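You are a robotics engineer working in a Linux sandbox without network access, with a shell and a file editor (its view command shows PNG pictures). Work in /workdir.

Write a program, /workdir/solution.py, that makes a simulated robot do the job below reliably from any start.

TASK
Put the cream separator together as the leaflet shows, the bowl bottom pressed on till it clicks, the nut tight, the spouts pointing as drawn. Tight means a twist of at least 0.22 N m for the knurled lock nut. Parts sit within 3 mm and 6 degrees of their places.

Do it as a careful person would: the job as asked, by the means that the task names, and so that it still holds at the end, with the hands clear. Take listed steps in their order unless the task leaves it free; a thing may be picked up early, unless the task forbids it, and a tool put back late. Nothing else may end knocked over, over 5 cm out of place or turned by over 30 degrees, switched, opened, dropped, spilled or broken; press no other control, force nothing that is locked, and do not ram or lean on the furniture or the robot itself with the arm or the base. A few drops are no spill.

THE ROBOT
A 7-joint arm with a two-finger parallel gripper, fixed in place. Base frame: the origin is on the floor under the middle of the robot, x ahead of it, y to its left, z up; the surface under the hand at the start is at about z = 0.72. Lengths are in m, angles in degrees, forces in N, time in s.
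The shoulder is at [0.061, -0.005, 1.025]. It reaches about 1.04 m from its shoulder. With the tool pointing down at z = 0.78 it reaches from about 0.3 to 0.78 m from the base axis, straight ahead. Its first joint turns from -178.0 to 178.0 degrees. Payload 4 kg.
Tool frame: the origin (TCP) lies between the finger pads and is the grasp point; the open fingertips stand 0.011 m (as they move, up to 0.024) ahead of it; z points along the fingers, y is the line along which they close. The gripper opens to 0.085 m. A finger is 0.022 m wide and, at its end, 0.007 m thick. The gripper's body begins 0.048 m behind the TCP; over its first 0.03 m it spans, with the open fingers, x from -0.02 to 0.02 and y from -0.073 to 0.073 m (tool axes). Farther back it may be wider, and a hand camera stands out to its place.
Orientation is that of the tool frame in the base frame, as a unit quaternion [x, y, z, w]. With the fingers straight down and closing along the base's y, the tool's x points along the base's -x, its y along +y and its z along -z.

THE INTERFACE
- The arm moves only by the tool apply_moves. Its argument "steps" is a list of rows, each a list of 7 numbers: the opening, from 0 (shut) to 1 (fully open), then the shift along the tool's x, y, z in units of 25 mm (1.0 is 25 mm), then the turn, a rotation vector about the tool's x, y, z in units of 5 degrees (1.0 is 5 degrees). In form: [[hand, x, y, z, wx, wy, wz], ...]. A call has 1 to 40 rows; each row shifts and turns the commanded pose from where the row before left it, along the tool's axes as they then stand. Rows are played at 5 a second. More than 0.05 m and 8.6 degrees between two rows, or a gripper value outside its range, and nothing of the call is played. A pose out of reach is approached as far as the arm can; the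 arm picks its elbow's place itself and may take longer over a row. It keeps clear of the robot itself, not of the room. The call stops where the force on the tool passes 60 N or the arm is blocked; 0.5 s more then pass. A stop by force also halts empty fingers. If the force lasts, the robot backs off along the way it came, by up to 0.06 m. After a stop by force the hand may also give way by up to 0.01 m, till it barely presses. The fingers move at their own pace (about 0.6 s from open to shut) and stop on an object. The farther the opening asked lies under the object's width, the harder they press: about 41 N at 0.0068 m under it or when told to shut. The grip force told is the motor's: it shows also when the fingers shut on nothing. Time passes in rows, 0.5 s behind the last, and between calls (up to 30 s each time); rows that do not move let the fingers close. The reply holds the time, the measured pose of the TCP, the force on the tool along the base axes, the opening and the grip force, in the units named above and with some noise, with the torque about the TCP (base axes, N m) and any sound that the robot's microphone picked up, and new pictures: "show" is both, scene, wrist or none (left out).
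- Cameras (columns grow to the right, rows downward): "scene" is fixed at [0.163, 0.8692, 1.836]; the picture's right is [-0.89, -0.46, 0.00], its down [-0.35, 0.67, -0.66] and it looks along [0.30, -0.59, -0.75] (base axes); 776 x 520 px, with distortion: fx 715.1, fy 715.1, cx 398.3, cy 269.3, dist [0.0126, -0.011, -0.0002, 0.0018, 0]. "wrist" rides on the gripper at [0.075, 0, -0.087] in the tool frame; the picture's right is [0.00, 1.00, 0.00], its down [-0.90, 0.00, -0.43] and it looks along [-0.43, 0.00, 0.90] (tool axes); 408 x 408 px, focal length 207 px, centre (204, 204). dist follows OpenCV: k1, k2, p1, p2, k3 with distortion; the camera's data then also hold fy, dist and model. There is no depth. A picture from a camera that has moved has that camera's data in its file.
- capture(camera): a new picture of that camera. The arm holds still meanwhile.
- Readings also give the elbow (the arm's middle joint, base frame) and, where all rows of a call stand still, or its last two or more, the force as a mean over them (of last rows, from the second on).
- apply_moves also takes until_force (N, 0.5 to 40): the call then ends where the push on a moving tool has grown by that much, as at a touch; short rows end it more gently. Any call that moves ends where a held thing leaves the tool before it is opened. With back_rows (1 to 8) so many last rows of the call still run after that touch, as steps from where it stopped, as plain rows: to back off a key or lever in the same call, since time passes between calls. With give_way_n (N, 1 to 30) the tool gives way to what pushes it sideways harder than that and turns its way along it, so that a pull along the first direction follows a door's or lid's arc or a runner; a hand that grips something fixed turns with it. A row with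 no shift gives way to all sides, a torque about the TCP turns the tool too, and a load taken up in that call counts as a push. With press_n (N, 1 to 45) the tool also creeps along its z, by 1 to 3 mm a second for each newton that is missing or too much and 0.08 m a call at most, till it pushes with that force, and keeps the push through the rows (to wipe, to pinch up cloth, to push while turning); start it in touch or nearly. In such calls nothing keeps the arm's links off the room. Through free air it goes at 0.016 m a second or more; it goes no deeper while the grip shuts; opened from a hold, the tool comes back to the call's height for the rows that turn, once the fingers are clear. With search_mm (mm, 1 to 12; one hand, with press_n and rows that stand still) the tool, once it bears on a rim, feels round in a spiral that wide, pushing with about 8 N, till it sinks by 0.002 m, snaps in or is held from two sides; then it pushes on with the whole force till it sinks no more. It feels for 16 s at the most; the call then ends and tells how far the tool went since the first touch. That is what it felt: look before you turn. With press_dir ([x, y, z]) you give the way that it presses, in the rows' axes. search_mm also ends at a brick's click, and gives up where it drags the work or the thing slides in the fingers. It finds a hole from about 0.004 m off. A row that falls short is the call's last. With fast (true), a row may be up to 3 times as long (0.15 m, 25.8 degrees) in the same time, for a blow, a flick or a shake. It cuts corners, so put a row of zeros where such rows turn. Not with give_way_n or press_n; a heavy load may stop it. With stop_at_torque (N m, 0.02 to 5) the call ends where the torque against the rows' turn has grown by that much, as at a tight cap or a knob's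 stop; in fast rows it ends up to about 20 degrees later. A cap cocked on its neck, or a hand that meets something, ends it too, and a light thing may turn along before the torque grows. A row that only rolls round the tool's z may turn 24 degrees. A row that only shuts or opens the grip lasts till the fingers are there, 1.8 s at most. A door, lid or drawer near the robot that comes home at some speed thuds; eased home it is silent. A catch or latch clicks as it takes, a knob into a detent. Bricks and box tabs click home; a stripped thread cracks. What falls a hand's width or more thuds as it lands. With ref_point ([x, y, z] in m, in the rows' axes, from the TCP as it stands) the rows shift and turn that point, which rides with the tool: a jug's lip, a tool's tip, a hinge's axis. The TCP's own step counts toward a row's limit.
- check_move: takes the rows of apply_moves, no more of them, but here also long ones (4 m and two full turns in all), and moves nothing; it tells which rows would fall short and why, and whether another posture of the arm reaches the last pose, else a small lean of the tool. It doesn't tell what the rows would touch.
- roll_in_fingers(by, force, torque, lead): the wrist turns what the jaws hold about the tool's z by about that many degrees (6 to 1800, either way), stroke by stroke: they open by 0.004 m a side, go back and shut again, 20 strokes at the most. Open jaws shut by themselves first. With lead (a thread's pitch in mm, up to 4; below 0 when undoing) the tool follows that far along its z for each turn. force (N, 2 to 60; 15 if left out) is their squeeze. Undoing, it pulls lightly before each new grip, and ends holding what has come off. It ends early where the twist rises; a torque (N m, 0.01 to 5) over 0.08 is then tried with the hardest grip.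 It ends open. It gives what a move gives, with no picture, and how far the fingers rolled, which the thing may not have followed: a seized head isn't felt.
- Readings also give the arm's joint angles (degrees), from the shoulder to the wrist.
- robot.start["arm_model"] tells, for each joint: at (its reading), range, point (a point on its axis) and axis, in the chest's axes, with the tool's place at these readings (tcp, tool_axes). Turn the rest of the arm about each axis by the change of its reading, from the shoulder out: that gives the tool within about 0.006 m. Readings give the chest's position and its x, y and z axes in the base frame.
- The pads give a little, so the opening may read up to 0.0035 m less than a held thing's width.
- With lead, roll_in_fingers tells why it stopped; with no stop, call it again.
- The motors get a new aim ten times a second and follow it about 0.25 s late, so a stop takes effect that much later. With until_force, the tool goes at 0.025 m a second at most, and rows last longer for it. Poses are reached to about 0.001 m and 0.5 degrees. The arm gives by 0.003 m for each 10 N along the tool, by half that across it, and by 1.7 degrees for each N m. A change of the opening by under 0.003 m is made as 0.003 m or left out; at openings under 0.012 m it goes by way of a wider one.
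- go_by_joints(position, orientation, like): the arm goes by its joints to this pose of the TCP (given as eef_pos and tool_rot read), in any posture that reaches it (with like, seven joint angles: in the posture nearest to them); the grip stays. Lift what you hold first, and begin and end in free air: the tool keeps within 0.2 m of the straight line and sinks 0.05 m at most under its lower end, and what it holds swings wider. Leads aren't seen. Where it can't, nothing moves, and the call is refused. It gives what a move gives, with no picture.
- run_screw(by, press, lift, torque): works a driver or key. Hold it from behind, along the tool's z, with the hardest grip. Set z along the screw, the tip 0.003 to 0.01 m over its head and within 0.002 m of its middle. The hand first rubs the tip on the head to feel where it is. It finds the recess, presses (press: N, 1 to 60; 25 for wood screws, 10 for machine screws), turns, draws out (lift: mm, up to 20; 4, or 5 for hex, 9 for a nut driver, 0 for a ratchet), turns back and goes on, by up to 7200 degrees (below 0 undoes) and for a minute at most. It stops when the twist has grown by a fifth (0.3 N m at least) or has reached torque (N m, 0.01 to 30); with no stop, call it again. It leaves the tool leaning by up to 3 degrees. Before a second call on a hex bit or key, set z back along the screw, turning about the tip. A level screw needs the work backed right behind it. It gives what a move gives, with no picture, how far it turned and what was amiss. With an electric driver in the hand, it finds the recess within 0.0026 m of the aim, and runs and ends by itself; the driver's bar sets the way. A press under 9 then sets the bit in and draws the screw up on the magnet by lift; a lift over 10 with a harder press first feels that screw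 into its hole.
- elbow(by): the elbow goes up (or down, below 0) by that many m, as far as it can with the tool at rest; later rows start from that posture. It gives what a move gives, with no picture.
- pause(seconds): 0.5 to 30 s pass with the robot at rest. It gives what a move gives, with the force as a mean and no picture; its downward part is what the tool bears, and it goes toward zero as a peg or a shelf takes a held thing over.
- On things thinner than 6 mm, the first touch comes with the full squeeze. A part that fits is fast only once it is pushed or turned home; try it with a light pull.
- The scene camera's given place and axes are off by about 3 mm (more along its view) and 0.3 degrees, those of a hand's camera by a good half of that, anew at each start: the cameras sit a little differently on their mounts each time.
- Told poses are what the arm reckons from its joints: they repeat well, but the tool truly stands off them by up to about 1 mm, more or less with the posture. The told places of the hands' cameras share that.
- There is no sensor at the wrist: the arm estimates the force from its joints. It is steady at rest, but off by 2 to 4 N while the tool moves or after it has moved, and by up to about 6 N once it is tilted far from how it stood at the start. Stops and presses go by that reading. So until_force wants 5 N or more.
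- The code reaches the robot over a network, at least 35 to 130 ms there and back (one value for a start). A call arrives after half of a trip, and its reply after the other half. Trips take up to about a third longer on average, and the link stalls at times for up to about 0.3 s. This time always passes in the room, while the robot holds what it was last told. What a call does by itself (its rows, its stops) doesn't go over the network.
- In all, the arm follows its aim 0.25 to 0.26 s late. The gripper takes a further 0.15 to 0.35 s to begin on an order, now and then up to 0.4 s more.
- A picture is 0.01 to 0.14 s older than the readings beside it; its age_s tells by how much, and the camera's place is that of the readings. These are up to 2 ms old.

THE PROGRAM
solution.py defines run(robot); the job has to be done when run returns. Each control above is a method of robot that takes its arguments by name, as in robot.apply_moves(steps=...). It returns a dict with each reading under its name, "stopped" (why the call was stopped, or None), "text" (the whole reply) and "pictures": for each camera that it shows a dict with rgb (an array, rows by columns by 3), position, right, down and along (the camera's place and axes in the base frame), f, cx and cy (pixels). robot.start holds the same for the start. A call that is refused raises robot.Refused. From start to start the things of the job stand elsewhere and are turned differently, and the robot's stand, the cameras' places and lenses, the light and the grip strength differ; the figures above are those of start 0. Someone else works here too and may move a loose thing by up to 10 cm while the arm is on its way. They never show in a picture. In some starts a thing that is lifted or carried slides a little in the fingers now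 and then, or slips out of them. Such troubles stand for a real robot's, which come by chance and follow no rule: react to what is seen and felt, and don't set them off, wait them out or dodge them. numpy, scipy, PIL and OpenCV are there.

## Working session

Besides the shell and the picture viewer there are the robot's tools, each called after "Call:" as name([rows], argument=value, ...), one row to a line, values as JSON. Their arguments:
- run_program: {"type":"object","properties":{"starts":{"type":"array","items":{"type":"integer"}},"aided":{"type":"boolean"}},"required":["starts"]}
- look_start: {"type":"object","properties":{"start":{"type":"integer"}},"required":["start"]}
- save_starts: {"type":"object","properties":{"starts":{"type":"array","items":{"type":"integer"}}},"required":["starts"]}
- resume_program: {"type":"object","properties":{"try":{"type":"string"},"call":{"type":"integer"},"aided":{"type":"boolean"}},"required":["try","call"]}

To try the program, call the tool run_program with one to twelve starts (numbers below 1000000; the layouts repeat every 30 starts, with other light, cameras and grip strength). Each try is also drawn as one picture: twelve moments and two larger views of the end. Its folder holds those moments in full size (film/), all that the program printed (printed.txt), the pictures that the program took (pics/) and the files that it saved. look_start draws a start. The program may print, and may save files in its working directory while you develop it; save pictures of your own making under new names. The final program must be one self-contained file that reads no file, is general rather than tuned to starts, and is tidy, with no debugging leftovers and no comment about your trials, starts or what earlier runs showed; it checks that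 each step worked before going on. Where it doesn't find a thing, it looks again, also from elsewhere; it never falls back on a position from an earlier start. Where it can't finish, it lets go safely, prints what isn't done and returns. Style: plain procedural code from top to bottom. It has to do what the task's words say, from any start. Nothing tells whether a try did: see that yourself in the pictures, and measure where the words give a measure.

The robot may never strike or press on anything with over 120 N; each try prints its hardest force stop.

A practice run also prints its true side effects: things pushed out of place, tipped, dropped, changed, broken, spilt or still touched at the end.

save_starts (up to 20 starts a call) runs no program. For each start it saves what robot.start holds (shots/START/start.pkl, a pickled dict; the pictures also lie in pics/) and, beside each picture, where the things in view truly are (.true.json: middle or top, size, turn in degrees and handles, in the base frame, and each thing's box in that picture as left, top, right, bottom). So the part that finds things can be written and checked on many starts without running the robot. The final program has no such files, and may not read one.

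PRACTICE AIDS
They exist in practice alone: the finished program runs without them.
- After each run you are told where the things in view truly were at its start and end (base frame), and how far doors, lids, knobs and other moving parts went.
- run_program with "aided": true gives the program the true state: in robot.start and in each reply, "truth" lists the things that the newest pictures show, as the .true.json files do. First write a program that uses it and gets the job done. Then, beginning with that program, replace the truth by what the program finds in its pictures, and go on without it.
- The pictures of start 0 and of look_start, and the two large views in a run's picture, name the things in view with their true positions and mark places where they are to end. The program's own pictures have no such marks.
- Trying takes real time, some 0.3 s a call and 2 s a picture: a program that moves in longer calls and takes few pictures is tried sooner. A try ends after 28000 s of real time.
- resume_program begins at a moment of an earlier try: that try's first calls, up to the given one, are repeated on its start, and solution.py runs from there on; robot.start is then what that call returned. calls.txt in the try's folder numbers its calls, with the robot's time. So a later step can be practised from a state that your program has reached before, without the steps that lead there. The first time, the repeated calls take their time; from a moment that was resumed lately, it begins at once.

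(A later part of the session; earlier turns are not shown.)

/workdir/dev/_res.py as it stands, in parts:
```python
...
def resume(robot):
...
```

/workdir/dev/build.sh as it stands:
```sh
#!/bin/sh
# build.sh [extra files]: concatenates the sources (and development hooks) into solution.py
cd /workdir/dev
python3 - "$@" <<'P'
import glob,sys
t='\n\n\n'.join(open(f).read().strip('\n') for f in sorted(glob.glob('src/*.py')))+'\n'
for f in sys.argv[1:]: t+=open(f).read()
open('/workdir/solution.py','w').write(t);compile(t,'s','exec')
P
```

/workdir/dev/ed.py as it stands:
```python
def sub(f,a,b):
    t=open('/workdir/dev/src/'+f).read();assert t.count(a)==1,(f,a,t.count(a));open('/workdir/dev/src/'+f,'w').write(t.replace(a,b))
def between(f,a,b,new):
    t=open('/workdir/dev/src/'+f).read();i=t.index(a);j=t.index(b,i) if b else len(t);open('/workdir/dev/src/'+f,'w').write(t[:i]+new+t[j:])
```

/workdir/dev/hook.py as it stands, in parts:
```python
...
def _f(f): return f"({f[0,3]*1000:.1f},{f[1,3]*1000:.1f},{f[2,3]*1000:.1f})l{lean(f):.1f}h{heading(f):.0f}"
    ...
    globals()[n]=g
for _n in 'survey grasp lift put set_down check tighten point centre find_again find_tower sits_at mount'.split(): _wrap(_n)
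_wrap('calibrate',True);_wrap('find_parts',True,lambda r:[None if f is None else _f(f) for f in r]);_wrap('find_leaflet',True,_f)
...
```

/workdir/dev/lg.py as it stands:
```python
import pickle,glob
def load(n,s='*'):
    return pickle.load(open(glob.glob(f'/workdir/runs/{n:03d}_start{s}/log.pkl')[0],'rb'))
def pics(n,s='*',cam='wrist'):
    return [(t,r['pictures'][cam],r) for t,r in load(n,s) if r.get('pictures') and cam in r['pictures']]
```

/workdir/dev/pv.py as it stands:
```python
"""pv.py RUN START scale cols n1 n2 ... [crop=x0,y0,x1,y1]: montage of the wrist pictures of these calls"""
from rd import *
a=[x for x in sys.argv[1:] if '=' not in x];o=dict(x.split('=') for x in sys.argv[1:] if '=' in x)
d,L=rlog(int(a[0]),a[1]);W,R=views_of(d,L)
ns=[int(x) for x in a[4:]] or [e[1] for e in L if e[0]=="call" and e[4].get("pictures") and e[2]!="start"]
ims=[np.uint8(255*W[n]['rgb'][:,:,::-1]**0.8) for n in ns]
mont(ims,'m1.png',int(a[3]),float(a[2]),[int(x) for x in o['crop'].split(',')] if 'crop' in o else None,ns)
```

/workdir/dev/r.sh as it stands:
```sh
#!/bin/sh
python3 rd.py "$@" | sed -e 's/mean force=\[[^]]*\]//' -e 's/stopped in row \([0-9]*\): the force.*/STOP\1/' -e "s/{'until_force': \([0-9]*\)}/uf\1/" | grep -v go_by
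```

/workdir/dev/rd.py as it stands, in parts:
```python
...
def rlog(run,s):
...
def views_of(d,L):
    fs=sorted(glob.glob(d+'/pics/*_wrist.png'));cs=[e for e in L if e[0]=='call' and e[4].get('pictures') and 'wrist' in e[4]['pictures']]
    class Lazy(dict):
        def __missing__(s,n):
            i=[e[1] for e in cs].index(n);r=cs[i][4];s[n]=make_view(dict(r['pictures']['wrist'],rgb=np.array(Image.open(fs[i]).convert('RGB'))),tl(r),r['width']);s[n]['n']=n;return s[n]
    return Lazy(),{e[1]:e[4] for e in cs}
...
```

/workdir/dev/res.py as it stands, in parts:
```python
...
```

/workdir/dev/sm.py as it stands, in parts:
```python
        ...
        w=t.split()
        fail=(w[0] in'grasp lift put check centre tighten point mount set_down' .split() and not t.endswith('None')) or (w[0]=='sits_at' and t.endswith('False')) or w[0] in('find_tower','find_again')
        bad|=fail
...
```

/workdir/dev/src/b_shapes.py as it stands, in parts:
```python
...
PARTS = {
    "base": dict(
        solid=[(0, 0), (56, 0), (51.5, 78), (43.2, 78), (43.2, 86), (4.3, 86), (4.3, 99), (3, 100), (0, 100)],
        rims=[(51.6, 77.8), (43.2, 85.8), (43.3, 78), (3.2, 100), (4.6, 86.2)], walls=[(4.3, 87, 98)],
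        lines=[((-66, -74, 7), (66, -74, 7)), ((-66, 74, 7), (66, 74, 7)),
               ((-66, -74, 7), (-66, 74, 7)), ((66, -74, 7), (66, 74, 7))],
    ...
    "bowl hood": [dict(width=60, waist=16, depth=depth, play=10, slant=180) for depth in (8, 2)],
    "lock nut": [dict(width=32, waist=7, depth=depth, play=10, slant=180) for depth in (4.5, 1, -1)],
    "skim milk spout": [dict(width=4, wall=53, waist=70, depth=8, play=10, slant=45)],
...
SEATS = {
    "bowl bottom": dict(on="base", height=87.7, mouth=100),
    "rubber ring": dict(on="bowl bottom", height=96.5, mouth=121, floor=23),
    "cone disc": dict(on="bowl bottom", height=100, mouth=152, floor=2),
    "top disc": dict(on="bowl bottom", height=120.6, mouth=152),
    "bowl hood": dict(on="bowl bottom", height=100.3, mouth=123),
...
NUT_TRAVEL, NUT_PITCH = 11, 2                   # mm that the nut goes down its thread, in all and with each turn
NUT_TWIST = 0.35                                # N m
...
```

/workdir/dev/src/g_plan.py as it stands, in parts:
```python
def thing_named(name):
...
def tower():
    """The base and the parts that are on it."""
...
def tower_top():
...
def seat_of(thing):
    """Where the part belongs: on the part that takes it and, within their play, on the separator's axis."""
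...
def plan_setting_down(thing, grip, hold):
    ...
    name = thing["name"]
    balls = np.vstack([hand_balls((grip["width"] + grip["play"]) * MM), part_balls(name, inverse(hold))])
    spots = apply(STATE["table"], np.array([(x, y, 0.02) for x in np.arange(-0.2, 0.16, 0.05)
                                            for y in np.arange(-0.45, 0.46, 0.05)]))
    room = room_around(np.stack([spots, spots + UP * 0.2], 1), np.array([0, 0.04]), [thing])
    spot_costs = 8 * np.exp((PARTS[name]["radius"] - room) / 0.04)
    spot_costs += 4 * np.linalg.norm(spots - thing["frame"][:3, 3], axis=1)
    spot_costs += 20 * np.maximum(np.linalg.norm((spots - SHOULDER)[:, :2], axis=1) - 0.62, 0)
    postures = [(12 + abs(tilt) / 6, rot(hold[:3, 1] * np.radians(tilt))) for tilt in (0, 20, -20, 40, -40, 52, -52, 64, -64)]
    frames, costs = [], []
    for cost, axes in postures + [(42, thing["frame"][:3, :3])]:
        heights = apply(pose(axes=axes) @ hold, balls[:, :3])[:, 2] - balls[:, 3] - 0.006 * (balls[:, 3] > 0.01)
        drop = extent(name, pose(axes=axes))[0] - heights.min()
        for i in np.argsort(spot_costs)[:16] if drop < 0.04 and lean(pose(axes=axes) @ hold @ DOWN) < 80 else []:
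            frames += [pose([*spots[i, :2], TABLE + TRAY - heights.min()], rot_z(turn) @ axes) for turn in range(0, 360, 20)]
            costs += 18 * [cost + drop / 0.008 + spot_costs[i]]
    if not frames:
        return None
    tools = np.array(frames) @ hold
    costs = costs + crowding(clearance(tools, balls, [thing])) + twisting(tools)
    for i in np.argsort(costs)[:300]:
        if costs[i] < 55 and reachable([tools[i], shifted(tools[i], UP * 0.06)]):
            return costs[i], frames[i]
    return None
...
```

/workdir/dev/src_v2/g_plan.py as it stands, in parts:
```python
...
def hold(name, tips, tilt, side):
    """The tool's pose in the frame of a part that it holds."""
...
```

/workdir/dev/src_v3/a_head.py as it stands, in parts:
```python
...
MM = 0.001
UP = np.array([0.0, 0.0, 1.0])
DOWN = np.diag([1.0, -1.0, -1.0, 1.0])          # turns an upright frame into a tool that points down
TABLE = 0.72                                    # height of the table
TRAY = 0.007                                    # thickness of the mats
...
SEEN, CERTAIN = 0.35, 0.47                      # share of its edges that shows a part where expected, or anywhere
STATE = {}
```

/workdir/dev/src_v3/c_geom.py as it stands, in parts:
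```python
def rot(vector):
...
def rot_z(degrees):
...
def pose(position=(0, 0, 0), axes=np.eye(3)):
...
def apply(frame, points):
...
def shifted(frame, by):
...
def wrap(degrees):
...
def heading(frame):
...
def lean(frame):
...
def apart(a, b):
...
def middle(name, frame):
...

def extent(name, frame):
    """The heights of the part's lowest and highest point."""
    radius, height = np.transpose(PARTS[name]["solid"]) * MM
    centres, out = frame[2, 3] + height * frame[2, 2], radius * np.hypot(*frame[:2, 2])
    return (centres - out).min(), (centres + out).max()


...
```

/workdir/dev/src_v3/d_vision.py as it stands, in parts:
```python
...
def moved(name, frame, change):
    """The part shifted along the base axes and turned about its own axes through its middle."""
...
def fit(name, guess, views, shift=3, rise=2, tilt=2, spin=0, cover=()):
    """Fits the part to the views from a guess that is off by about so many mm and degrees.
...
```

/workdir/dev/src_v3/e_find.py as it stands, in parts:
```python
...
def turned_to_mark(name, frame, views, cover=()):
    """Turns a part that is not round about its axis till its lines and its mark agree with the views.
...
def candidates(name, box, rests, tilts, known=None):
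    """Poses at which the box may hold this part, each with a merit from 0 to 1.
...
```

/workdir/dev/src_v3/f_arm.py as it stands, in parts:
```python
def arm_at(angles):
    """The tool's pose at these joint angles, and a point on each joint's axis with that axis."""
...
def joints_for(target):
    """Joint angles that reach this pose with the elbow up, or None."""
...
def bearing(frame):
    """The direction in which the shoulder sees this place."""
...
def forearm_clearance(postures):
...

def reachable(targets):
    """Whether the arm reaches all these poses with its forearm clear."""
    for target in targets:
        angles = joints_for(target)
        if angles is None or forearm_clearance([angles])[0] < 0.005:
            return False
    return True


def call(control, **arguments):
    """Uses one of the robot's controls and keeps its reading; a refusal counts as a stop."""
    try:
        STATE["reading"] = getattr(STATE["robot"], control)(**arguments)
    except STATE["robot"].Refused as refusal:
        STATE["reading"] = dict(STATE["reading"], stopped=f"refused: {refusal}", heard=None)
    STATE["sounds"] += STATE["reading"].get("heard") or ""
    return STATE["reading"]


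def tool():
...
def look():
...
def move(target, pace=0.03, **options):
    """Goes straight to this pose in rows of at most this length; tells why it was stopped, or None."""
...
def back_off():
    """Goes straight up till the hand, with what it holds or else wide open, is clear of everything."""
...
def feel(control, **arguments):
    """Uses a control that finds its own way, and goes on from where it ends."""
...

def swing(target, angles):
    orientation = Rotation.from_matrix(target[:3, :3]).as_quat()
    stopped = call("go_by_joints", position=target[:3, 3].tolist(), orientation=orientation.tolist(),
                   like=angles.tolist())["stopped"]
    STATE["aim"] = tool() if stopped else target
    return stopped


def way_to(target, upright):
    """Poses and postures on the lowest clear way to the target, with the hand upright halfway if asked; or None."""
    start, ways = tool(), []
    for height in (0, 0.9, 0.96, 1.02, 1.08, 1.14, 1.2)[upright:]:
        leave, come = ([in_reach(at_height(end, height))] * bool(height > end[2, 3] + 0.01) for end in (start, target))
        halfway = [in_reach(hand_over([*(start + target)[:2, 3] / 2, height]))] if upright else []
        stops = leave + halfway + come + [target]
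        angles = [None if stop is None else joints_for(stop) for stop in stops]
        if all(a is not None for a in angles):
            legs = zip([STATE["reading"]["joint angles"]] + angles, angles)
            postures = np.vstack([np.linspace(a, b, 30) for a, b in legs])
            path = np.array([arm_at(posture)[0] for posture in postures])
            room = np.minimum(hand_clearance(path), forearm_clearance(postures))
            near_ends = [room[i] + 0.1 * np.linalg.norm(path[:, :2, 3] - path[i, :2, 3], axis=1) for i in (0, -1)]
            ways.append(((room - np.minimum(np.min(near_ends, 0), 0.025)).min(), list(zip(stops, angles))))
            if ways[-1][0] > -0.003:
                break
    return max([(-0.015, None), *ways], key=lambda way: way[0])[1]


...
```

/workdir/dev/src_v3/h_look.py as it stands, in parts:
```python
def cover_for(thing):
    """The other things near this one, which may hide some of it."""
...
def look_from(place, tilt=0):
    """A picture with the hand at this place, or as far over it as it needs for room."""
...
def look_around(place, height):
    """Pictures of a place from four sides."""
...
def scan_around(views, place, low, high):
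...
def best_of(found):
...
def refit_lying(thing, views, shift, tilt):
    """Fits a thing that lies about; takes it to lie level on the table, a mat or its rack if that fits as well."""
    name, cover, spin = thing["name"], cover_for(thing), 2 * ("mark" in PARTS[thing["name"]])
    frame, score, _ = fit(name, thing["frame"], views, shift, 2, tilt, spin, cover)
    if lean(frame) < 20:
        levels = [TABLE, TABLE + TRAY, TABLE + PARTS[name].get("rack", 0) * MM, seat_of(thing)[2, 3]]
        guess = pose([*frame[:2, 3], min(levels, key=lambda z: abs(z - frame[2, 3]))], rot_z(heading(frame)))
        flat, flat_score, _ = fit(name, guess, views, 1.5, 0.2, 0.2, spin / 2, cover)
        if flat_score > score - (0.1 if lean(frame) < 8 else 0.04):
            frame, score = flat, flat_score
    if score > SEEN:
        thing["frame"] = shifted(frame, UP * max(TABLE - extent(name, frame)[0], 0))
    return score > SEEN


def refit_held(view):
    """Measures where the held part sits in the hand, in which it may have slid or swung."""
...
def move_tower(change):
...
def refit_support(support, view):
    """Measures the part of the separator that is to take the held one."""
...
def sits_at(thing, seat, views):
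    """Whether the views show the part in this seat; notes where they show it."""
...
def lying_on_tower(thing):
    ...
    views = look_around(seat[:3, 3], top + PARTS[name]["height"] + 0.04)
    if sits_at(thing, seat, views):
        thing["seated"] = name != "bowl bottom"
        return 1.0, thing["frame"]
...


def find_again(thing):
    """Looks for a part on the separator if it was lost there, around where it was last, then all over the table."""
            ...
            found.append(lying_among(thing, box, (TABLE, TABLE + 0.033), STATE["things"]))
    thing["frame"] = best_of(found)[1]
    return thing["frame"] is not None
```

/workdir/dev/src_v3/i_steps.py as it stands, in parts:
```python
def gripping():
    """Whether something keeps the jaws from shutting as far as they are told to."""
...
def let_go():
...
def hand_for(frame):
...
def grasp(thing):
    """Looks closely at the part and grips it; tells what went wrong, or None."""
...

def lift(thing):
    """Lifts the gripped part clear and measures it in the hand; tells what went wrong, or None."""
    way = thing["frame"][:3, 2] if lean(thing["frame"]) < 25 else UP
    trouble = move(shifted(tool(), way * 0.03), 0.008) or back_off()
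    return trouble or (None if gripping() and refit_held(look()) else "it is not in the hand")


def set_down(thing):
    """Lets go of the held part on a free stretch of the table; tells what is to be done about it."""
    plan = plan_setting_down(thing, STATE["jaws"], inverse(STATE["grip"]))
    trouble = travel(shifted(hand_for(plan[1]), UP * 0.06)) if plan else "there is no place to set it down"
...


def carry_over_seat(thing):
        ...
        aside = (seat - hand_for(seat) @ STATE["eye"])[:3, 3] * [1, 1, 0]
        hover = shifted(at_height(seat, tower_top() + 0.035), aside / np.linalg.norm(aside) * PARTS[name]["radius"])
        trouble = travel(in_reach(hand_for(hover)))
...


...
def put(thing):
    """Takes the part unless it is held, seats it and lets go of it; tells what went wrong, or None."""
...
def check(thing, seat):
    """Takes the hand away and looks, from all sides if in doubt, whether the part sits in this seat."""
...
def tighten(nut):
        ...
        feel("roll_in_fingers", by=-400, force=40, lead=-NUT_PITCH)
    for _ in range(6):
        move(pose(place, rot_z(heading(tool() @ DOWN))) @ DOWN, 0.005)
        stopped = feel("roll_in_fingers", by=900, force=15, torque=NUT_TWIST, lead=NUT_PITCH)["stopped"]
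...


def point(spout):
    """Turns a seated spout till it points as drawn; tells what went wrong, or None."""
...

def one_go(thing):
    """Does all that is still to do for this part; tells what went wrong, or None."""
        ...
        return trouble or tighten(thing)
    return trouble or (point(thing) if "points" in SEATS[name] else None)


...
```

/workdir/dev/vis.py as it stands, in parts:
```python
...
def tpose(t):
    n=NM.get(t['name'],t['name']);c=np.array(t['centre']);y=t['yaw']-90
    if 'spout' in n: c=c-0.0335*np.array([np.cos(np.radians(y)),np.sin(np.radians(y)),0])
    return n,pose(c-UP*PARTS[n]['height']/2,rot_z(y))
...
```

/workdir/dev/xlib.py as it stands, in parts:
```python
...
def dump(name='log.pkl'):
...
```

```bash
cd /workdir/dev; python3 - <<'E'
from ed import *
between('h_look.py','def move_tower(change):','def sits_at(','''def refit_support(support, view):
    """Measures the part of the separator that is to take the held one; tells whether it is where it was."""
    cover = [(STATE["held"]["name"], view["tool"] @ STATE["grip"])] + cover_for(support)
    old = pose(support["frame"][:3, 3], rot_z(heading(support["frame"])))
    frame, score, _ = fit(support["name"], old, [view], 2, 0.2, 0.1, support["name"] == "base", cover)
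    if score < SEEN or apart(frame, old) > 0.0025:
        return False
    support["frame"] = shifted(frame, (old - frame)[:3, 3] * [0.5, 0.5, 0])
    return True


def find_tower():
    """Looks for the separator from all sides, and moves all its parts along if it has been moved."""
    mark = [thing for thing in tower() if PARTS[thing["name"]]["radius"] > 0.05 or thing["name"] == "bowl hood"][-1]
    name, old = mark["name"], mark["frame"]
    views = []
    for height in (0.14, 0.22):
        views += look_around(old[:3, 3], tower_top() + height)
        box = scan_around(views, old[:3, 3], old[2, 3], old[2, 3] + PARTS[name]["height"] + 0.01)
        frame = best_of(candidates(name, box, (old[2, 3], old[2, 3]), (0,)))[1]
        if frame is not None:
            turn = wrap(heading(frame) - heading(old)) * ("mark" in PARTS[name])
            for thing in tower() if apart(frame, old) > 0.002 else []:
                thing["frame"] = pose([*frame[:2, 3], 0], rot_z(turn)) @ pose([*-old[:2, 3], 0]) @ thing["frame"]
            return True
    return False


''')
E
cat > t28.py <<'E'
"""the tower's mark found in look_around views of the tower"""
from rd import *
for run in (21,22):
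  for d in sorted(glob.glob(f'/workdir/runs/{run:03d}_start*')):
    try: L=pickle.load(open(d+'/log.pkl','rb'))
    except: continue
    W,R=views_of(d,L);o=[]
    for i,e in enumerate(L):
        if e[0]=='enter' and e[1] in('sits_at','find_tower') and len(o)<4:
            STATE.update(pickle.loads(e[4]));f=L[i+1]
            if e[1]=='find_tower': ns=[n for n in R if e[3]<n<=e[3]+8 and R[n].get('pictures')]
            elif f[0]!='fit' or len(f[3])<3: continue
            else: ns=f[3]
            views=[W[n] for n in ns]
            mark=[t for t in tower() if PARTS[t["name"]]["radius"] > 0.05 or t["name"] == "bowl hood"][-1];name,old=mark['name'],mark['frame']
            box = scan_around(views, old[:3, 3]+[0.03,-0.04,0], old[2, 3], old[2, 3] + PARTS[name]["height"] + 0.01)
            m,fr=best_of(candidates(name, box, (old[2, 3], old[2, 3]), (0,)))
            o.append(f"{name[:6]}/{len(tower())} {m:.2f} "+('-' if fr is None else f"{np.round((fr-old)[:2,3]*1000,1).tolist()} {wrap(heading(fr)-heading(old)):.0f}"))
    if o: print(d[-9:],*o,sep=' | ')
E
python3 t28.py
```

```text
1_start11 | bowl h/11 0.42 [-0.1, -0.2] 180 | bowl h/11 0.40 [-0.0, -0.2] 180 | bowl h/11 0.45 [-0.1, -0.3] 180 | bowl h/11 0.49 [-0.1, -0.2] 180
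1_start17 | base/5 0.48 [-0.3, -0.0] 0 | base/6 0.48 [-0.3, 0.1] 0 | base/7 0.49 [-0.3, -0.0] 0 | bowl h/11 0.41 [-0.0, 0.7] 180
1_start18 | base/2 0.45 [-0.1, 0.1] 0 | base/6 0.44 [0.0, 0.5] 0 | base/7 0.43 [-0.2, 0.4] 0 | base/9 0.45 [-0.2, 0.4] 0
1_start19 | base/5 0.47 [-0.2, 0.3] 0 | base/7 0.46 [-0.0, 0.0] -0
1_start21 | base/6 0.46 [-0.3, 0.5] 0 | base/7 0.45 [-0.2, 0.4] 0
1_start22 | base/5 0.45 [-0.3, 0.0] 0 | base/6 0.44 [-0.2, 0.8] 0
21_start6 | base/2 0.49 [0.0, -0.1] -0
2_start11 | bowl h/11 0.41 [-0.3, 0.1] 180
2_start12 | base/6 0.48 [-0.0, 0.1] -0 | base/7 0.48 [0.0, 0.2] 0 | base/9 0.48 [0.0, 0.1] 0
2_start14 | base/3 0.46 [-0.1, 0.5] -0
2_start15 | base/7 0.53 [0.0, 0.1] -0
2_start17 | base/5 0.49 [-0.3, 0.6] 0
2_start22 | base/4 0.45 [-0.2, 0.3] 0 | base/5 0.46 [-0.2, 0.8] 0 | base/6 0.45 [-0.3, 0.1] 0
2_start23 | base/7 0.44 [-0.4, -0.2] -0 | bowl h/11 0.46 [1.5, 3.0] -180 | bowl h/11 0.50 [1.6, 3.3] -180 | bowl h/11 0.40 [-0.7, -0.3] -180
2_start24 | bowl h/11 0.30 - | bowl h/11 0.30 -
```

```bash
cd /workdir/dev; python3 - <<'E'
from ed import *
sub('h_look.py',' or thing["name"] == "bowl hood"][-1]','][-1]')
E
sed -i 's/ or t\["name"\] == "bowl hood"//' t28.py; sed -i 's/if e\[0\]==.enter. and e\[1\] in(.sits_at.,.find_tower.) and len(o)<4:/if e[0]=="enter" and e[1] in("sits_at","find_tower") and len(o)<4 and e[2] not in("cone disc","rubber ring","top disc","bowl hood"):/' t28.py; python3 t28.py
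```

```text
1_start11 | base/11 0.48 [0.1, -0.4] -0 | base/11 0.48 [0.2, -0.6] -0 | base/11 0.48 [0.2, -0.5] -0 | base/11 0.48 [0.2, -0.6] -0
1_start17 | base/11 0.44 [-0.5, 0.1] 0 | base/11 0.42 [-0.4, 0.7] 0 | base/11 0.43 [-0.4, 0.5] 0 | base/11 0.43 [-0.3, 0.3] 0
2_start11 | base/11 0.48 [0.2, -0.2] -0
2_start23 | base/11 0.39 [1.4, 3.5] -0 | base/11 0.40 [1.4, 3.6] 0 | base/11 0.42 [-0.8, 0.2] 0
2_start24 | base/11 0.46 [-0.1, -0.1] -0 | base/11 0.45 [-0.1, 0.0] -0
```

```bash
cd /workdir/dev; python3 - <<'E'
from ed import *
between('f_arm.py','def swing(target, angles):','def way_to(','''def swing(target, angles):
    """Goes by the joints to this pose and posture, in stages if the robot refuses the whole way at once."""
    for stages in (1, 8):
        postures = np.linspace(STATE["reading"]["joint angles"], angles, stages + 1)[1:]
        for stop, posture in zip([arm_at(posture)[0] for posture in postures[:-1]] + [target], postures):
            orientation = Rotation.from_matrix(stop[:3, :3]).as_quat()
            stopped = call("go_by_joints", position=stop[:3, 3].tolist(), orientation=orientation.tolist(),
                           like=posture.tolist())["stopped"]
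            STATE["aim"] = tool() if stopped else stop
            if stopped:
                break
        if not stopped or "refused" not in stopped:
            break
    return stopped


''')
between('f_arm.py','def reachable(targets):','def call(','''def reachable(targets):
    """Whether the arm reaches all these poses in much the same posture, with its forearm clear."""
    postures = []
    for target in targets:
        postures.append(joints_for(target))
        if postures[-1] is None or forearm_clearance(postures[-1:])[0] < 0.005:
            return False
    return np.ptp(postures, axis=0).max() < 60


''')
sub('c_geom.py','def extent(name, frame):','''def turned_over(name, frame):
    return frame @ pose(UP * PARTS[name]["height"]) @ DOWN


def levelled(name, frame):
    """The part turned about its middle, by the least that makes its axis plumb."""
    way = np.cross(frame[:3, 2], UP * np.sign(frame[2, 2]))
    axes = rot(way * np.arcsin(min(np.linalg.norm(way), 1)) / (np.linalg.norm(way) + 1e-9)) @ frame[:3, :3]
    return pose(middle(name, frame) - axes[:, 2] * PARTS[name]["height"] / 2, axes)


def extent(name, frame):''')
between('h_look.py','    if lean(frame) < 20:\n        levels','    if score > SEEN:\n        thing["frame"] = shifted','''    askew = min(lean(frame), 180 - lean(frame))
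    if askew < 20:
        guess = levelled(name, frame)
        levels = np.array([TABLE, TABLE + TRAY, TABLE + PARTS[name].get("rack", 0) * MM, seat_of(thing)[2, 3]])
        guess = shifted(guess, UP * min(levels - extent(name, guess)[0], key=abs))
        flat, flat_score, _ = fit(name, guess, views, 1.5, 0.2, 0.2, spin / 2, cover)
        if flat_score > score - (0.1 if askew < 8 else 0.04):
            frame, score = flat, flat_score
''')
sub('i_steps.py','aside / np.linalg.norm(aside) * PARTS[name]["radius"])','aside / np.linalg.norm(aside) * max(PARTS[name]["radius"], 0.025))')
E
grep -n "def lying_on_tower" -B12 -A32 src/h_look.py | head -5
```

```text
165-    thing["frame"] = pose([*frame[:2, 3], seat[2, 3]], rot_z(heading(seat))) if seated else frame
166-    return seated
167-
168-
169-def lying_among(thing, box, rests, others):
```

```bash
cd /workdir/dev; python3 - <<'E'
from ed import *
sub('h_look.py','''    if sits_at(thing, seat, views):
        thing["seated"]''','''    depths = (0, NUT_TRAVEL, NUT_TRAVEL / 2) if name == "lock nut" else (0,)
    if any(sits_at(thing, shifted(seat, -UP * depth * MM), views) for depth in depths):
        thing["seated"]''')
sub('h_look.py','''    thing["frame"] = best_of(found)[1]
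    return thing["frame"] is not None''','''    thing["frame"] = frame = best_of(found)[1]
    if thing["name"] == "lock nut" and frame is not None and frame[:3, 2] @ (UP if last is None else last[:3, 2]) < 0:
        thing["frame"] = turned_over(thing["name"], frame)      # its faces look alike
    return frame is not None''')
between('i_steps.py','def lift(thing):','def set_down(','''def lift(thing):
    """Lifts the gripped part clear and measures it in the hand; tells what went wrong, or None."""
    way = thing["frame"][:3, 2] if lean(thing["frame"]) < 25 else UP
    if move(shifted(tool(), way * 0.03), 0.008, until_force=20):
        let_go()
        return "it did not come along"
    return back_off() or (None if gripping() and refit_held(look()) else "it is not in the hand")


''')
between('i_steps.py','    for _ in range(6):\n        move(pose(place','def one_go(','''    for _ in range(5):
        move(pose(place, rot_z(heading(tool() @ DOWN))) @ DOWN, 0.005)
        stopped = feel("roll_in_fingers", by=900, force=15, torque=NUT_TWIST, lead=NUT_PITCH)["stopped"]
        if stopped and "torque" in stopped:
            nut["fast"] = True
            return check(nut, seat)
    nut.update(frame=turned_over(nut["name"], seat), seated=False, fast=False)
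    back_off()
    return grasp(nut) or lift(nut) or "its thread did not take, so it is tried the other way up"


def find_nose(spout):
    """Measures which way the seated spout points."""
    name, frame = spout["name"], spout["frame"]
    over = apply(frame, np.array([0.06, 0, PARTS[name]["height"] + 0.07])) - rot_z(bearing(frame))[:, 0] * 0.06
    turned, clear = turned_to_mark(name, frame, look_from(over, 10), cover_for(spout))
    if clear < SEEN:
        turned, clear = turned_to_mark(name, frame, look_around(over, over[2]), cover_for(spout))
    if clear >= SEEN:
        spout["frame"] = pose(frame[:3, 3], rot_z(heading(turned)))
    return clear >= SEEN


def align(thing):
    """Moves a wide part in its seat till it is on the axis and points as drawn; tells what went wrong, or None."""
    seat, bowl = seat_of(thing), thing_named("bowl bottom")["frame"]
    for slack in np.array([1.7, 2.0, 2.3, 2.6, 3.0]) * MM:
        if "points" in SEATS[thing["name"]] and not find_nose(thing):
            return "its nose was not seen"
        frame = thing["frame"]
        if abs(wrap(heading(frame) - heading(seat))) < 2.5 and min(apart(frame, seat), apart(frame, bowl)) < slack:
            return None
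        trouble = grasp(thing)
        if trouble:
            return trouble
        off = wrap(heading(thing["frame"]) - heading(seat))
        for turn in np.linspace(off, 0, int(abs(off) / 8) + 2):
            move(hand_for(seat @ pose(UP * MM, rot_z(turn))), 0.003, until_force=10)
        move(hand_for(shifted(seat, -UP * MM)), 0.002, until_force=7)
        let_go()
        trouble = check(thing, seat)
        if trouble:
            return trouble
    return "it does not stay in line"


''')
sub('i_steps.py','return trouble or (point(thing) if "points" in SEATS[name] else None)','return trouble or (align(thing) if PARTS[name]["radius"] > 0.05 else None)')
E
sed -i 's/check tighten point centre/check tighten align centre/' hook.py; sed -i 's/tighten point mount/tighten align mount/' sm.py
cat > x1.py <<'E'
def run(robot):
    resume(robot)
    try:
        nut=thing_named("lock nut")
        # put it in the open, then treat it as lying the other way up
        print(grasp(nut) or lift(nut) or set_down(nut)); back_off(); find_again(nut)
        nut["frame"]=turned_over("lock nut",nut["frame"])
        for _ in range(6):
            if lean(nut["frame"])<25: break
            t=grasp(nut) or lift(nut) or set_down(nut); print(t); back_off()
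            if STATE["held"]: break
            find_again(nut); print(_f(nut["frame"]))
        t=put(nut); print('put',t); print(check(nut,seat_of(nut)),_f(nut["frame"]))
    finally: _pk.dump(_L,open('log.pkl','wb'))
E
python3 - <<'E'
from rd import *
d,L=rlog(22,17)
print([(e[1],e[2],e[3]) for e in L if e[0]=='enter' and e[2]=='lock nut'][:3])
E
```

```text
[('mount', 'lock nut', 277), ('put', 'lock nut', 277), ('grasp', 'lock nut', 277)]
```

```bash
cd /workdir/dev; python3 res.py 22 17 277 x1.py; sed -n '275,279p' ../runs/022_start17/calls.txt
```

```text
state from ('grasp', 'lock nut', 277)
275 443.3 s apply_moves
276 444.3 s apply_moves
277 445.1 s apply_moves
278 447.3 s apply_moves
279 448.5 s go_by_joints
```

Call:
resume_program(try="022_start17", call=277, aided=true)

```text
start 17: the program crashed; ended at 445 s after 0 calls; force stops 0; side effects: none; picture: runs/023_start17/film.png
truly, at the start (base frame, m): separator base middle [0.63, -0.035, 0.77], turned -90.0 degrees; rubber ring middle [0.477, 0.231, 0.737], turned -91.0 degrees; cone disc middle [0.477, 0.312, 0.743], turned -91.0 degrees; cone disc middle [0.557, 0.149, 0.743], turned -91.0 degrees; cone disc middle [0.558, 0.23, 0.743], turned -91.0 degrees; cone disc middle [0.558, 0.311, 0.743], turned -91.0 degrees; cone disc middle [0.639, 0.148, 0.743], turned -91.0 degrees; cone disc middle [0.64, 0.229, 0.743], turned -91.0 degrees; top disc middle [0.534, 0.454, 0.731], turned -136.0 degrees; bowl hood middle [0.458, -0.067, 0.743], turned -48.0 degrees; skim milk spout middle [0.547, -0.23, 0.765], turned -94.0 degrees; cream spout middle [0.47, -0.447, 0.741], turned -15.0 degrees; float chamber middle [0.91, -0.155, 0.737], turned 13.0 degrees; float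 middle [0.743, 0.376, 0.735], turned 37.0 degrees; milk tank middle [0.671, -0.504, 0.767], turned -9.0 degrees; tap pin middle [0.518, 0.383, 0.776], turned -91.0 degrees
truly, at the end (base frame, m): separator base middle [0.63, -0.035, 0.77], turned -90.0 degrees; rubber ring middle [0.63, -0.034, 0.818], turned -175.0 degrees; top disc middle [0.63, -0.035, 0.851], turned -154.0 degrees; bowl hood middle [0.63, -0.035, 0.843], turned -51.0 degrees; skim milk spout middle [0.547, -0.23, 0.765], turned -94.0 degrees; cream spout middle [0.47, -0.447, 0.741], turned -15.0 degrees; float chamber middle [0.91, -0.155, 0.737], turned 13.0 degrees; float middle [0.743, 0.376, 0.735], turned 37.0 degrees; milk tank middle [0.671, -0.504, 0.767], turned -9.0 degrees; tap pin middle [0.518, 0.383, 0.776], turned -91.0 degrees; bowl bottom middle [0.63, -0.035, 0.842], turned -54.0 degrees; knurled lock nut middle [0.489, 0.459, 0.726], turned 7.0 degrees; green draining board middle [0.599, 0.257, 0.736], turned -91.0 degrees; grey draining board middle [0.61, -0.327, 0.723], turned -94.0 degrees; cream separator leaflet middle [0.921, 0.243, 0.853], turned -93.0 degrees
Traceback (most recent call last):
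  File "solution.py", line 1663, in run
    resume(robot)
    ~~~~~~^^^^^^^
  File "solution.py", line 1661, in resume
    _L[-1]=('call',277,'start',{},_slim(robot.start))
    ~~^^^^
IndexError: list assignment index out of range
```

```bash
cd /workdir/dev; sed -i "s/_L\[-1\]=(\(.*\))$/_L.append((\1))/" res.py; grep -n "_L" res.py; python3 res.py 22 17 277 x1.py
```

```text
14:    _L.append(('call',{n},'start',{{}},_slim(robot.start)))
state from ('grasp', 'lock nut', 277)
```

Call:
resume_program(try="022_start17", call=277, aided=true)

```text
start 17: the program ran to its end; ended at 639 s after 93 calls; force stops 0; side effects: none; picture: runs/024_start17/film.png
truly, at the start (base frame, m): separator base middle [0.63, -0.035, 0.77], turned -90.0 degrees; rubber ring middle [0.477, 0.231, 0.737], turned -91.0 degrees; cone disc middle [0.477, 0.312, 0.743], turned -91.0 degrees; cone disc middle [0.557, 0.149, 0.743], turned -91.0 degrees; cone disc middle [0.558, 0.23, 0.743], turned -91.0 degrees; cone disc middle [0.558, 0.311, 0.743], turned -91.0 degrees; cone disc middle [0.639, 0.148, 0.743], turned -91.0 degrees; cone disc middle [0.64, 0.229, 0.743], turned -91.0 degrees; top disc middle [0.534, 0.454, 0.731], turned -136.0 degrees; bowl hood middle [0.458, -0.067, 0.743], turned -48.0 degrees; skim milk spout middle [0.547, -0.23, 0.765], turned -94.0 degrees; cream spout middle [0.47, -0.447, 0.741], turned -15.0 degrees; float chamber middle [0.91, -0.155, 0.737], turned 13.0 degrees; float middle [0.743, 0.376, 0.735], turned 37.0 degrees; milk tank middle [0.671, -0.504, 0.767], turned -9.0 degrees; tap pin middle [0.518, 0.383, 0.776], turned -91.0 degrees
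truly, at the end (base frame, m): separator base middle [0.63, -0.035, 0.77], turned -90.0 degrees; rubber ring middle [0.63, -0.034, 0.818], turned -175.0 degrees; top disc middle [0.63, -0.035, 0.851], turned -154.0 degrees; bowl hood middle [0.63, -0.035, 0.843], turned -51.0 degrees; skim milk spout middle [0.547, -0.23, 0.765], turned -94.0 degrees; cream spout middle [0.47, -0.447, 0.741], turned -15.0 degrees; float chamber middle [0.91, -0.155, 0.737], turned 13.0 degrees; float middle [0.743, 0.376, 0.735], turned 37.0 degrees; milk tank middle [0.671, -0.504, 0.767], turned -9.0 degrees; tap pin middle [0.518, 0.383, 0.776], turned -91.0 degrees; bowl bottom middle [0.63, -0.035, 0.842], turned -54.0 degrees; knurled lock nut middle [0.481, 0.066, 0.726], turned -50.0 degrees; green draining board middle [0.599, 0.257, 0.736], turned -91.0 degrees; cream separator leaflet middle [0.921, 0.243, 0.853], turned -93.0 degrees; grey draining board middle [0.61, -0.327, 0.723], turned -94.0 degrees
it was set down to be taken anew
there is no way to grip it
(479.9,66.1,731.9)l178.7h-160
there is no way to grip it
(480.0,66.2,732.0)l179.7h-33
there is no way to grip it
(480.1,66.3,732.2)l178.5h-138
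there is no way to grip it
(480.0,66.4,732.0)l179.3h113
there is no way to grip it
(480.0,66.3,731.8)l176.8h-71
there is no way to grip it
(480.1,66.3,732.4)l178.7h-158
put there is no way to grip it
it does not sit right (629.7,-34.9,866.7)l4.1h180
```

```bash
cd /workdir/dev; python3 - <<'E'
from ed import *
sub('b_shapes.py','[dict(width=32, waist=7, depth=depth, play=10, slant=180) for depth in (4.5, 1, -1)]','[dict(width=32, waist=6, depth=depth, play=10, slant=180) for depth in (3.5, 0, -2)]')
E
sed -i 's/^    try:$/    try:\n        STATE["survey"]=sweep()/' x1.py; python3 res.py 22 17 277 x1.py
```

```text
state from ('grasp', 'lock nut', 277)
```

Call:
resume_program(try="022_start17", call=277, aided=true)

```text
start 17: the program ran to its end; ended at 634 s after 97 calls; force stops 0; side effects: none; picture: runs/025_start17/film.png
truly, at the start (base frame, m): separator base middle [0.63, -0.035, 0.77], turned -90.0 degrees; rubber ring middle [0.477, 0.231, 0.737], turned -91.0 degrees; cone disc middle [0.477, 0.312, 0.743], turned -91.0 degrees; cone disc middle [0.557, 0.149, 0.743], turned -91.0 degrees; cone disc middle [0.558, 0.23, 0.743], turned -91.0 degrees; cone disc middle [0.558, 0.311, 0.743], turned -91.0 degrees; cone disc middle [0.639, 0.148, 0.743], turned -91.0 degrees; cone disc middle [0.64, 0.229, 0.743], turned -91.0 degrees; top disc middle [0.534, 0.454, 0.731], turned -136.0 degrees; bowl hood middle [0.458, -0.067, 0.743], turned -48.0 degrees; skim milk spout middle [0.547, -0.23, 0.765], turned -94.0 degrees; cream spout middle [0.47, -0.447, 0.741], turned -15.0 degrees; float chamber middle [0.91, -0.155, 0.737], turned 13.0 degrees; float middle [0.743, 0.376, 0.735], turned 37.0 degrees; milk tank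 middle [0.671, -0.504, 0.767], turned -9.0 degrees; tap pin middle [0.518, 0.383, 0.776], turned -91.0 degrees
truly, at the end (base frame, m): separator base middle [0.63, -0.035, 0.77], turned -90.0 degrees; rubber ring middle [0.63, -0.034, 0.818], turned -175.0 degrees; bowl hood middle [0.63, -0.035, 0.843], turned -51.0 degrees; skim milk spout middle [0.547, -0.23, 0.765], turned -94.0 degrees; cream spout middle [0.47, -0.447, 0.741], turned -15.0 degrees; float chamber middle [0.91, -0.155, 0.737], turned 13.0 degrees; float middle [0.743, 0.376, 0.735], turned 37.0 degrees; milk tank middle [0.671, -0.504, 0.767], turned -9.0 degrees; tap pin middle [0.518, 0.383, 0.776], turned -91.0 degrees; bowl bottom middle [0.63, -0.035, 0.842], turned -54.0 degrees; knurled lock nut middle [0.63, -0.035, 0.881], turned -44.0 degrees; green draining board middle [0.599, 0.257, 0.736], turned -91.0 degrees; grey draining board middle [0.61, -0.327, 0.723], turned -94.0 degrees; cream separator leaflet middle [0.921, 0.243, 0.853], turned -93.0 degrees
it was set down to be taken anew
it was set down to be taken anew
(475.4,96.3,725.6)l24.0h105
put None
None (630.2,-35.4,877.0)l0.0h180
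```

```bash
cd /workdir/dev; ./r.sh 25 17 318 362 | grep -v "    fit" | cut -c1-200; python3 - <<'E'
from rd import *
d,L=rlog(25,17)
print([e[1] for e in L if e[0]=='call' and e[4].get('pictures')])
E
```

```text
  # candidates lock nut -> [(0.79, '(477.2,66.6,720.1)l0.9h0')] cpu 2.2
  # candidates lock nut -> [] cpu 3.3
  # candidates lock nut -> [(0.57, '(476.8,66.6,732.9)l173.5h127')] cpu 1.9
  # find_again lock nut -> True cpu 10.0
  # plan_grip lock nut -> w32 d-2 (-12.6,15.0,-11.1)l120.0h130 cpu 1.5
321 apply t524 (423.9,157.2,930.1) l9.9 h24.0 F[0, 0, 0] w41.6/0   
[277, 279, 281, 283, 285, 287, 289, 291, 293, 297, 299, 305, 314, 316, 318, 320, 323, 325, 331, 332, 346, 348, 350, 352, 355, 357, 363, 365, 367, 374]Traceback (most recent call last):
  File "/workdir/dev/rd.py", line 28, in <module>
    tr=[(np.linalg.norm(f[:3,3]-e[6][:3,3]),f,t) for t in P[e[3][-1]].get('truth',[]) for m,f in [foot(t)] if m==e[1]] if e[3] and e[3][-1] in P else []
                                                                                                  ~~~~^^^
  File "/workdir/dev/rd.py", line 15, in foot
    n,f=tpose(t);return n,f
        ~~~~~^^^
  File "/workdir/dev/vis.py", line 15, in tpose
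    return n,pose(c-UP*PARTS[n]['height']/2,rot_z(y))
                       ~~~~~^^^
KeyError: 'green draining board'
```

```bash
cd /workdir/dev; python3 - <<'E'
t=open('vis.py').read()
t=t.replace("    if 'spout' in n: c=c","    if n not in PARTS: return n,pose(c,rot_z(y))\n    if 'spout' in n: c=c")
open('vis.py','w').write(t)
E
./r.sh 25 17 321 362 | grep -v "    fit" | cut -c1-200; python3 pv.py 25 17 0.9 4 323 325 331 332 346 350 355 357
```

```text
321 apply t524 (423.9,157.2,930.1) l9.9 h24.0 F[0, 0, 0] w41.6/0   
  # plan_grip lock nut -> w32 d-2 (-17.0,-9.8,-11.1)l120.0h-150 cpu 1.2
326 apply t554 (451.9,80.9,759.4) l60.0 h-30.3 F[1, 3, 1] w41.6/0  
327 apply t556 (460.3,76.3,742.9) l60.0 h-30.3 F[1, 3, 1] w41.6/0 uf7 
328 apply t558 (460.2,76.5,742.9) l60.0 h-30.3 F[1, 4, 1] w31.7/42   
  # grasp lock nut -> None cpu 2.8
329 apply t559 (460.4,76.6,772.8) l60.0 h-30.4 F[1, 3, -2] w31.7/42 uf20 
330 apply t561 (460.1,76.9,812.5) l60.0 h-30.3 F[1, 3, -1] w31.7/42  
  # lift lock nut -> None cpu 0.0
  # plan_setting_down lock nut -> (31.1, '(479.9,66.0,766.3)l64.0h60') cpu 0.1
341 apply t580 (480.3,48.6,779.4) l56.2 h-89.8 F[-2, -2, -2] w31.7/42 uf7 
342 apply t582 (480.3,48.5,779.6) l56.2 h-89.8 F[-2, -2, -2] w42.4/0   
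  # set_down lock nut -> it was set down to be taken anew cpu 0.1
343 apply t583 (479.9,48.8,820.1) l56.1 h-89.8 F[-1, -2, -4] w42.4/0  
344 apply t585 (480.1,48.7,820.1) l56.1 h-89.8 F[-1, -2, -4] w85.3/0   
  # candidates lock nut -> [(0.44, '(475.5,95.3,725.1)l16.2h-2')] cpu 1.6
  # candidates lock nut -> [] cpu 2.5
  # candidates lock nut -> [(0.58, '(476.8,91.6,736.6)l156.0h-72')] cpu 1.5
  # find_again lock nut -> True cpu 7.5
  # plan_grip lock nut -> w32 d3.5 (6.1,2.2,25.2)l10.0h-160 cpu 0.7
353 apply t606 (423.5,158.4,929.8) l10.0 h24.2 F[1, 0, -1] w41.6/0   
  # plan_grip lock nut -> w32 d3.5 (6.1,2.2,25.2)l10.0h-160 cpu 0.7
356 apply t611 (479.2,76.1,785.2) l15.0 h-55.4 F[-1, 0, -2] w41.6/0  
358 apply t613 (478.1,80.0,779.0) l13.0 h-56.1 F[-2, 0, -1] w41.6/0  
359 apply t615 (474.9,91.8,752.3) l13.0 h-56.1 F[-2, 0, 0] w41.6/0 uf7 
360 apply t616 (475.0,91.8,752.5) l13.0 h-56.1 F[-2, 0, 0] w32.0/36   
  # grasp lock nut -> None cpu 1.5
361 apply t618 (477.4,81.0,781.2) l13.0 h-56.1 F[-1, 1, -3] w32.0/36 uf20 
362 apply t619 (477.7,81.0,821.0) l13.0 h-56.1 F[-1, 0, -3] w32.0/36  
```

View /workdir/dev/m1.png

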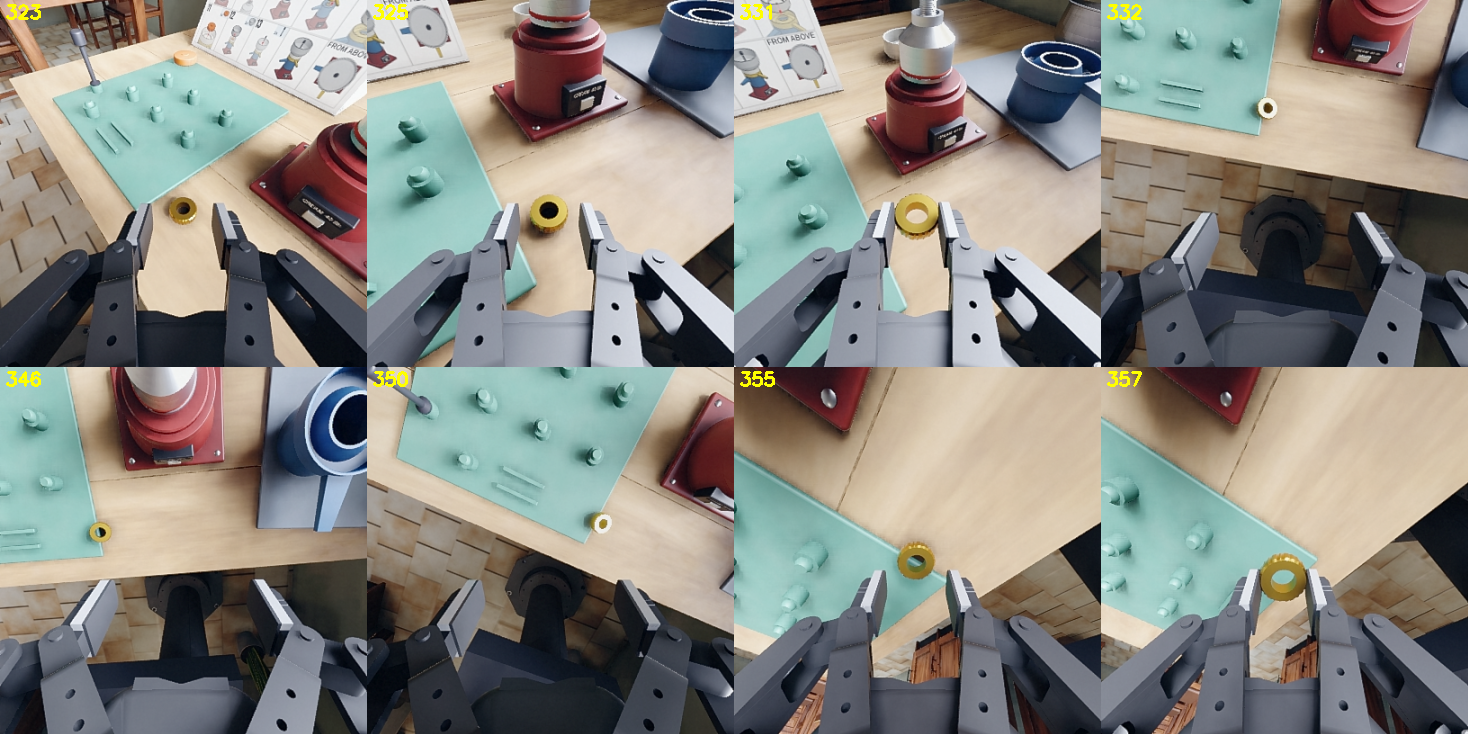

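```bash
cd /workdir/dev; python3 - <<'E'
from ed import *
between('g_plan.py','    postures = [(12 + abs(tilt) / 6','    frames, costs = [], []','''    tilts = [(12 + abs(tilt) / 6, side * tilt) for tilt in (0, 20, 40, 52, 64) for side in (1, -1)][1:]
    if name in ("lock nut", "bowl hood") and lean(thing["frame"]) > 120:
        tilts += [(20, 90), (20, -90)]
    postures = [(cost, rot(hold[:3, 1] * np.radians(tilt))) for cost, tilt in tilts]
''')
sub('g_plan.py','cost + drop / 0.008 + spot_costs[i]','cost + drop / 0.004 + spot_costs[i]')
t=open('rd.py').read()
t=t.replace("and 'wrist' in e[4]['pictures']]","and 'wrist' in e[4]['pictures'] and 'refused' not in (e[4]['stopped'] or '')]")
open('rd.py','w').write(t)
E
python3 res.py 22 17 277 x1.py
```

```text
state from ('grasp', 'lock nut', 277)
```

Call:
resume_program(try="022_start17", call=277, aided=true)

```text
start 17: the program ran to its end; ended at 1138 s after 279 calls; force stops 0; side effects: none; picture: runs/026_start17/film.png
truly, at the start (base frame, m): separator base middle [0.63, -0.035, 0.77], turned -90.0 degrees; rubber ring middle [0.477, 0.231, 0.737], turned -91.0 degrees; cone disc middle [0.477, 0.312, 0.743], turned -91.0 degrees; cone disc middle [0.557, 0.149, 0.743], turned -91.0 degrees; cone disc middle [0.558, 0.23, 0.743], turned -91.0 degrees; cone disc middle [0.558, 0.311, 0.743], turned -91.0 degrees; cone disc middle [0.639, 0.148, 0.743], turned -91.0 degrees; cone disc middle [0.64, 0.229, 0.743], turned -91.0 degrees; top disc middle [0.534, 0.454, 0.731], turned -136.0 degrees; bowl hood middle [0.458, -0.067, 0.743], turned -48.0 degrees; skim milk spout middle [0.547, -0.23, 0.765], turned -94.0 degrees; cream spout middle [0.47, -0.447, 0.741], turned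 -15.0 degrees; float chamber middle [0.91, -0.155, 0.737], turned 13.0 degrees; float middle [0.743, 0.376, 0.735], turned 37.0 degrees; milk tank middle [0.671, -0.504, 0.767], turned -9.0 degrees; tap pin middle [0.518, 0.383, 0.776], turned -91.0 degrees
truly, at the end (base frame, m): separator base middle [0.63, -0.035, 0.77], turned -90.0 degrees; rubber ring middle [0.63, -0.034, 0.818], turned -175.0 degrees; top disc middle [0.63, -0.035, 0.851], turned -154.0 degrees; bowl hood middle [0.63, -0.035, 0.843], turned -51.0 degrees; skim milk spout middle [0.547, -0.23, 0.765], turned -94.0 degrees; cream spout middle [0.47, -0.447, 0.741], turned -15.0 degrees; float chamber middle [0.91, -0.155, 0.737], turned 13.0 degrees; float middle [0.743, 0.376, 0.735], turned 37.0 degrees; milk tank middle [0.671, -0.504, 0.767], turned -9.0 degrees; tap pin middle [0.518, 0.383, 0.776], turned -91.0 degrees; bowl bottom middle [0.63, -0.035, 0.842], turned -54.0 degrees; knurled lock nut middle [0.486, 0.068, 0.736], turned -120.0 degrees; green draining board middle [0.599, 0.257, 0.736], turned -91.0 degrees; cream separator leaflet middle [0.921, 0.243, 0.853], turned -93.0 degrees; grey draining board middle [0.61, -0.327, 0.723], turned -94.0 degrees
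it was set down to be taken anew
it was set down to be taken anew
(873.3,-359.1,739.6)l60.2h0
it is not where it was
(873.1,-361.0,739.7)l60.2h0
it is not where it was
(872.5,-356.5,740.1)l62.5h0
it is not where it was
(875.7,-366.9,733.3)l63.7h0
it is not where it was
(416.9,-58.4,771.7)l119.4h-0
the fingers missed it
(872.8,-356.6,740.4)l59.7h0
put it is not where it was
it does not sit right (629.9,-35.0,866.0)l4.0h180
```

```bash
cd /workdir/dev; ./r.sh 26 17 321 372 | grep -v "    fit" | cut -c1-200; python3 - <<'E'
from rd import *
d,L=rlog(26,17)
print([e[1] for e in L if e[0]=='call' and e[4].get('pictures') and 330<e[1]<360])
E
```

```text
321 apply t522 (423.2,158.2,930.0) l10.1 h24.2 F[0, 1, 0] w41.6/0   
  # plan_grip lock nut -> w32 d0 (7.3,-1.3,-16.9)l150.0h170 cpu 1.8
324 apply t529 (489.9,69.9,770.0) l30.0 h9.9 F[1, 0, 0] w42.1/0  
326 apply t530 (488.6,69.3,763.0) l29.9 h10.0 F[1, 0, 1] w41.6/0  
327 apply t532 (483.9,69.0,748.7) l30.0 h10.0 F[1, -1, 1] w41.6/0 uf7 
328 apply t533 (484.1,69.0,749.1) l29.9 h10.1 F[1, -1, 1] w32.5/37   
  # grasp lock nut -> None cpu 3.8
329 apply t535 (483.8,68.9,779.1) l29.9 h10.1 F[1, -1, -2] w32.5/37 uf20 
330 apply t536 (483.7,68.9,819.6) l29.9 h10.1 F[1, -2, -2] w32.5/37  
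  # lift lock nut -> None cpu 0.0
  # plan_setting_down lock nut -> (21.8, '(479.9,66.0,743.7)l90.0h160') cpu 0.1
341 apply t554 (465.8,74.1,750.6) l60.1 h-30.1 F[1, 3, 0] w32.5/37 uf7 
342 apply t556 (465.9,74.2,750.7) l59.9 h-30.0 F[2, 3, 1] w42.4/0   
  # set_down lock nut -> it was set down to be taken anew cpu 0.1
343 apply t557 (466.6,73.5,791.3) l59.8 h-30.0 F[1, 3, -1] w42.4/0  
344 apply t558 (466.1,73.7,791.1) l60.0 h-30.3 F[1, 3, 0] w85.3/0   
  # candidates lock nut -> [(0.28, '(489.8,65.2,729.5)l28.8h1')] cpu 1.9
  # candidates lock nut -> [(0.38, '(492.5,63.5,737.9)l101.7h-0')] cpu 3.3
  # candidates lock nut -> [] cpu 2.1
  # candidates lock nut -> [(0.41, '(842.9,-422.5,763.1)l59.1h175'), (0.4, '(863.6,-365.5,732.3)l62.0h-180'), (0.36, '(440.4,-421.8,749.8)l47.7h179')] cpu 4.9
  # candidates lock nut -> [(0.39, '(455.5,-517.5,730.6)l77.8h177'), (0.34, '(435.4,-503.5,752.4)l96.4h179'), (0.32, '(438.0,-404.2,754.8)l74.1h-178')] cpu 12.3
  # candidates lock nut -> [(0.53, '(883.7,-358.9,745.6)l119.8h-179'), (0.37, '(886.5,-302.0,738.6)l116.9h-179'), (0.37, '(513.1,-396.4,736.8)l133.6h178')] cpu 7.4
  # find_again lock nut -> True cpu 45.4
  # plan_grip lock nut -> w32 d3.5 (-18.8,6.8,11.0)l90.0h-20 cpu 3.1
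369 apply t637 (449.3,-114.2,990.1) l0.3 h-15.6 F[0, -1, -1] w42.1/0   
  # grasp lock nut -> it is not where it was cpu 3.2
372 apply t642 (846.8,-333.0,901.6) l35.4 h-4.8 F[1, 3, -1] w42.1/0  
[331, 332, 346, 348, 350, 352, 354, 356, 358]
```

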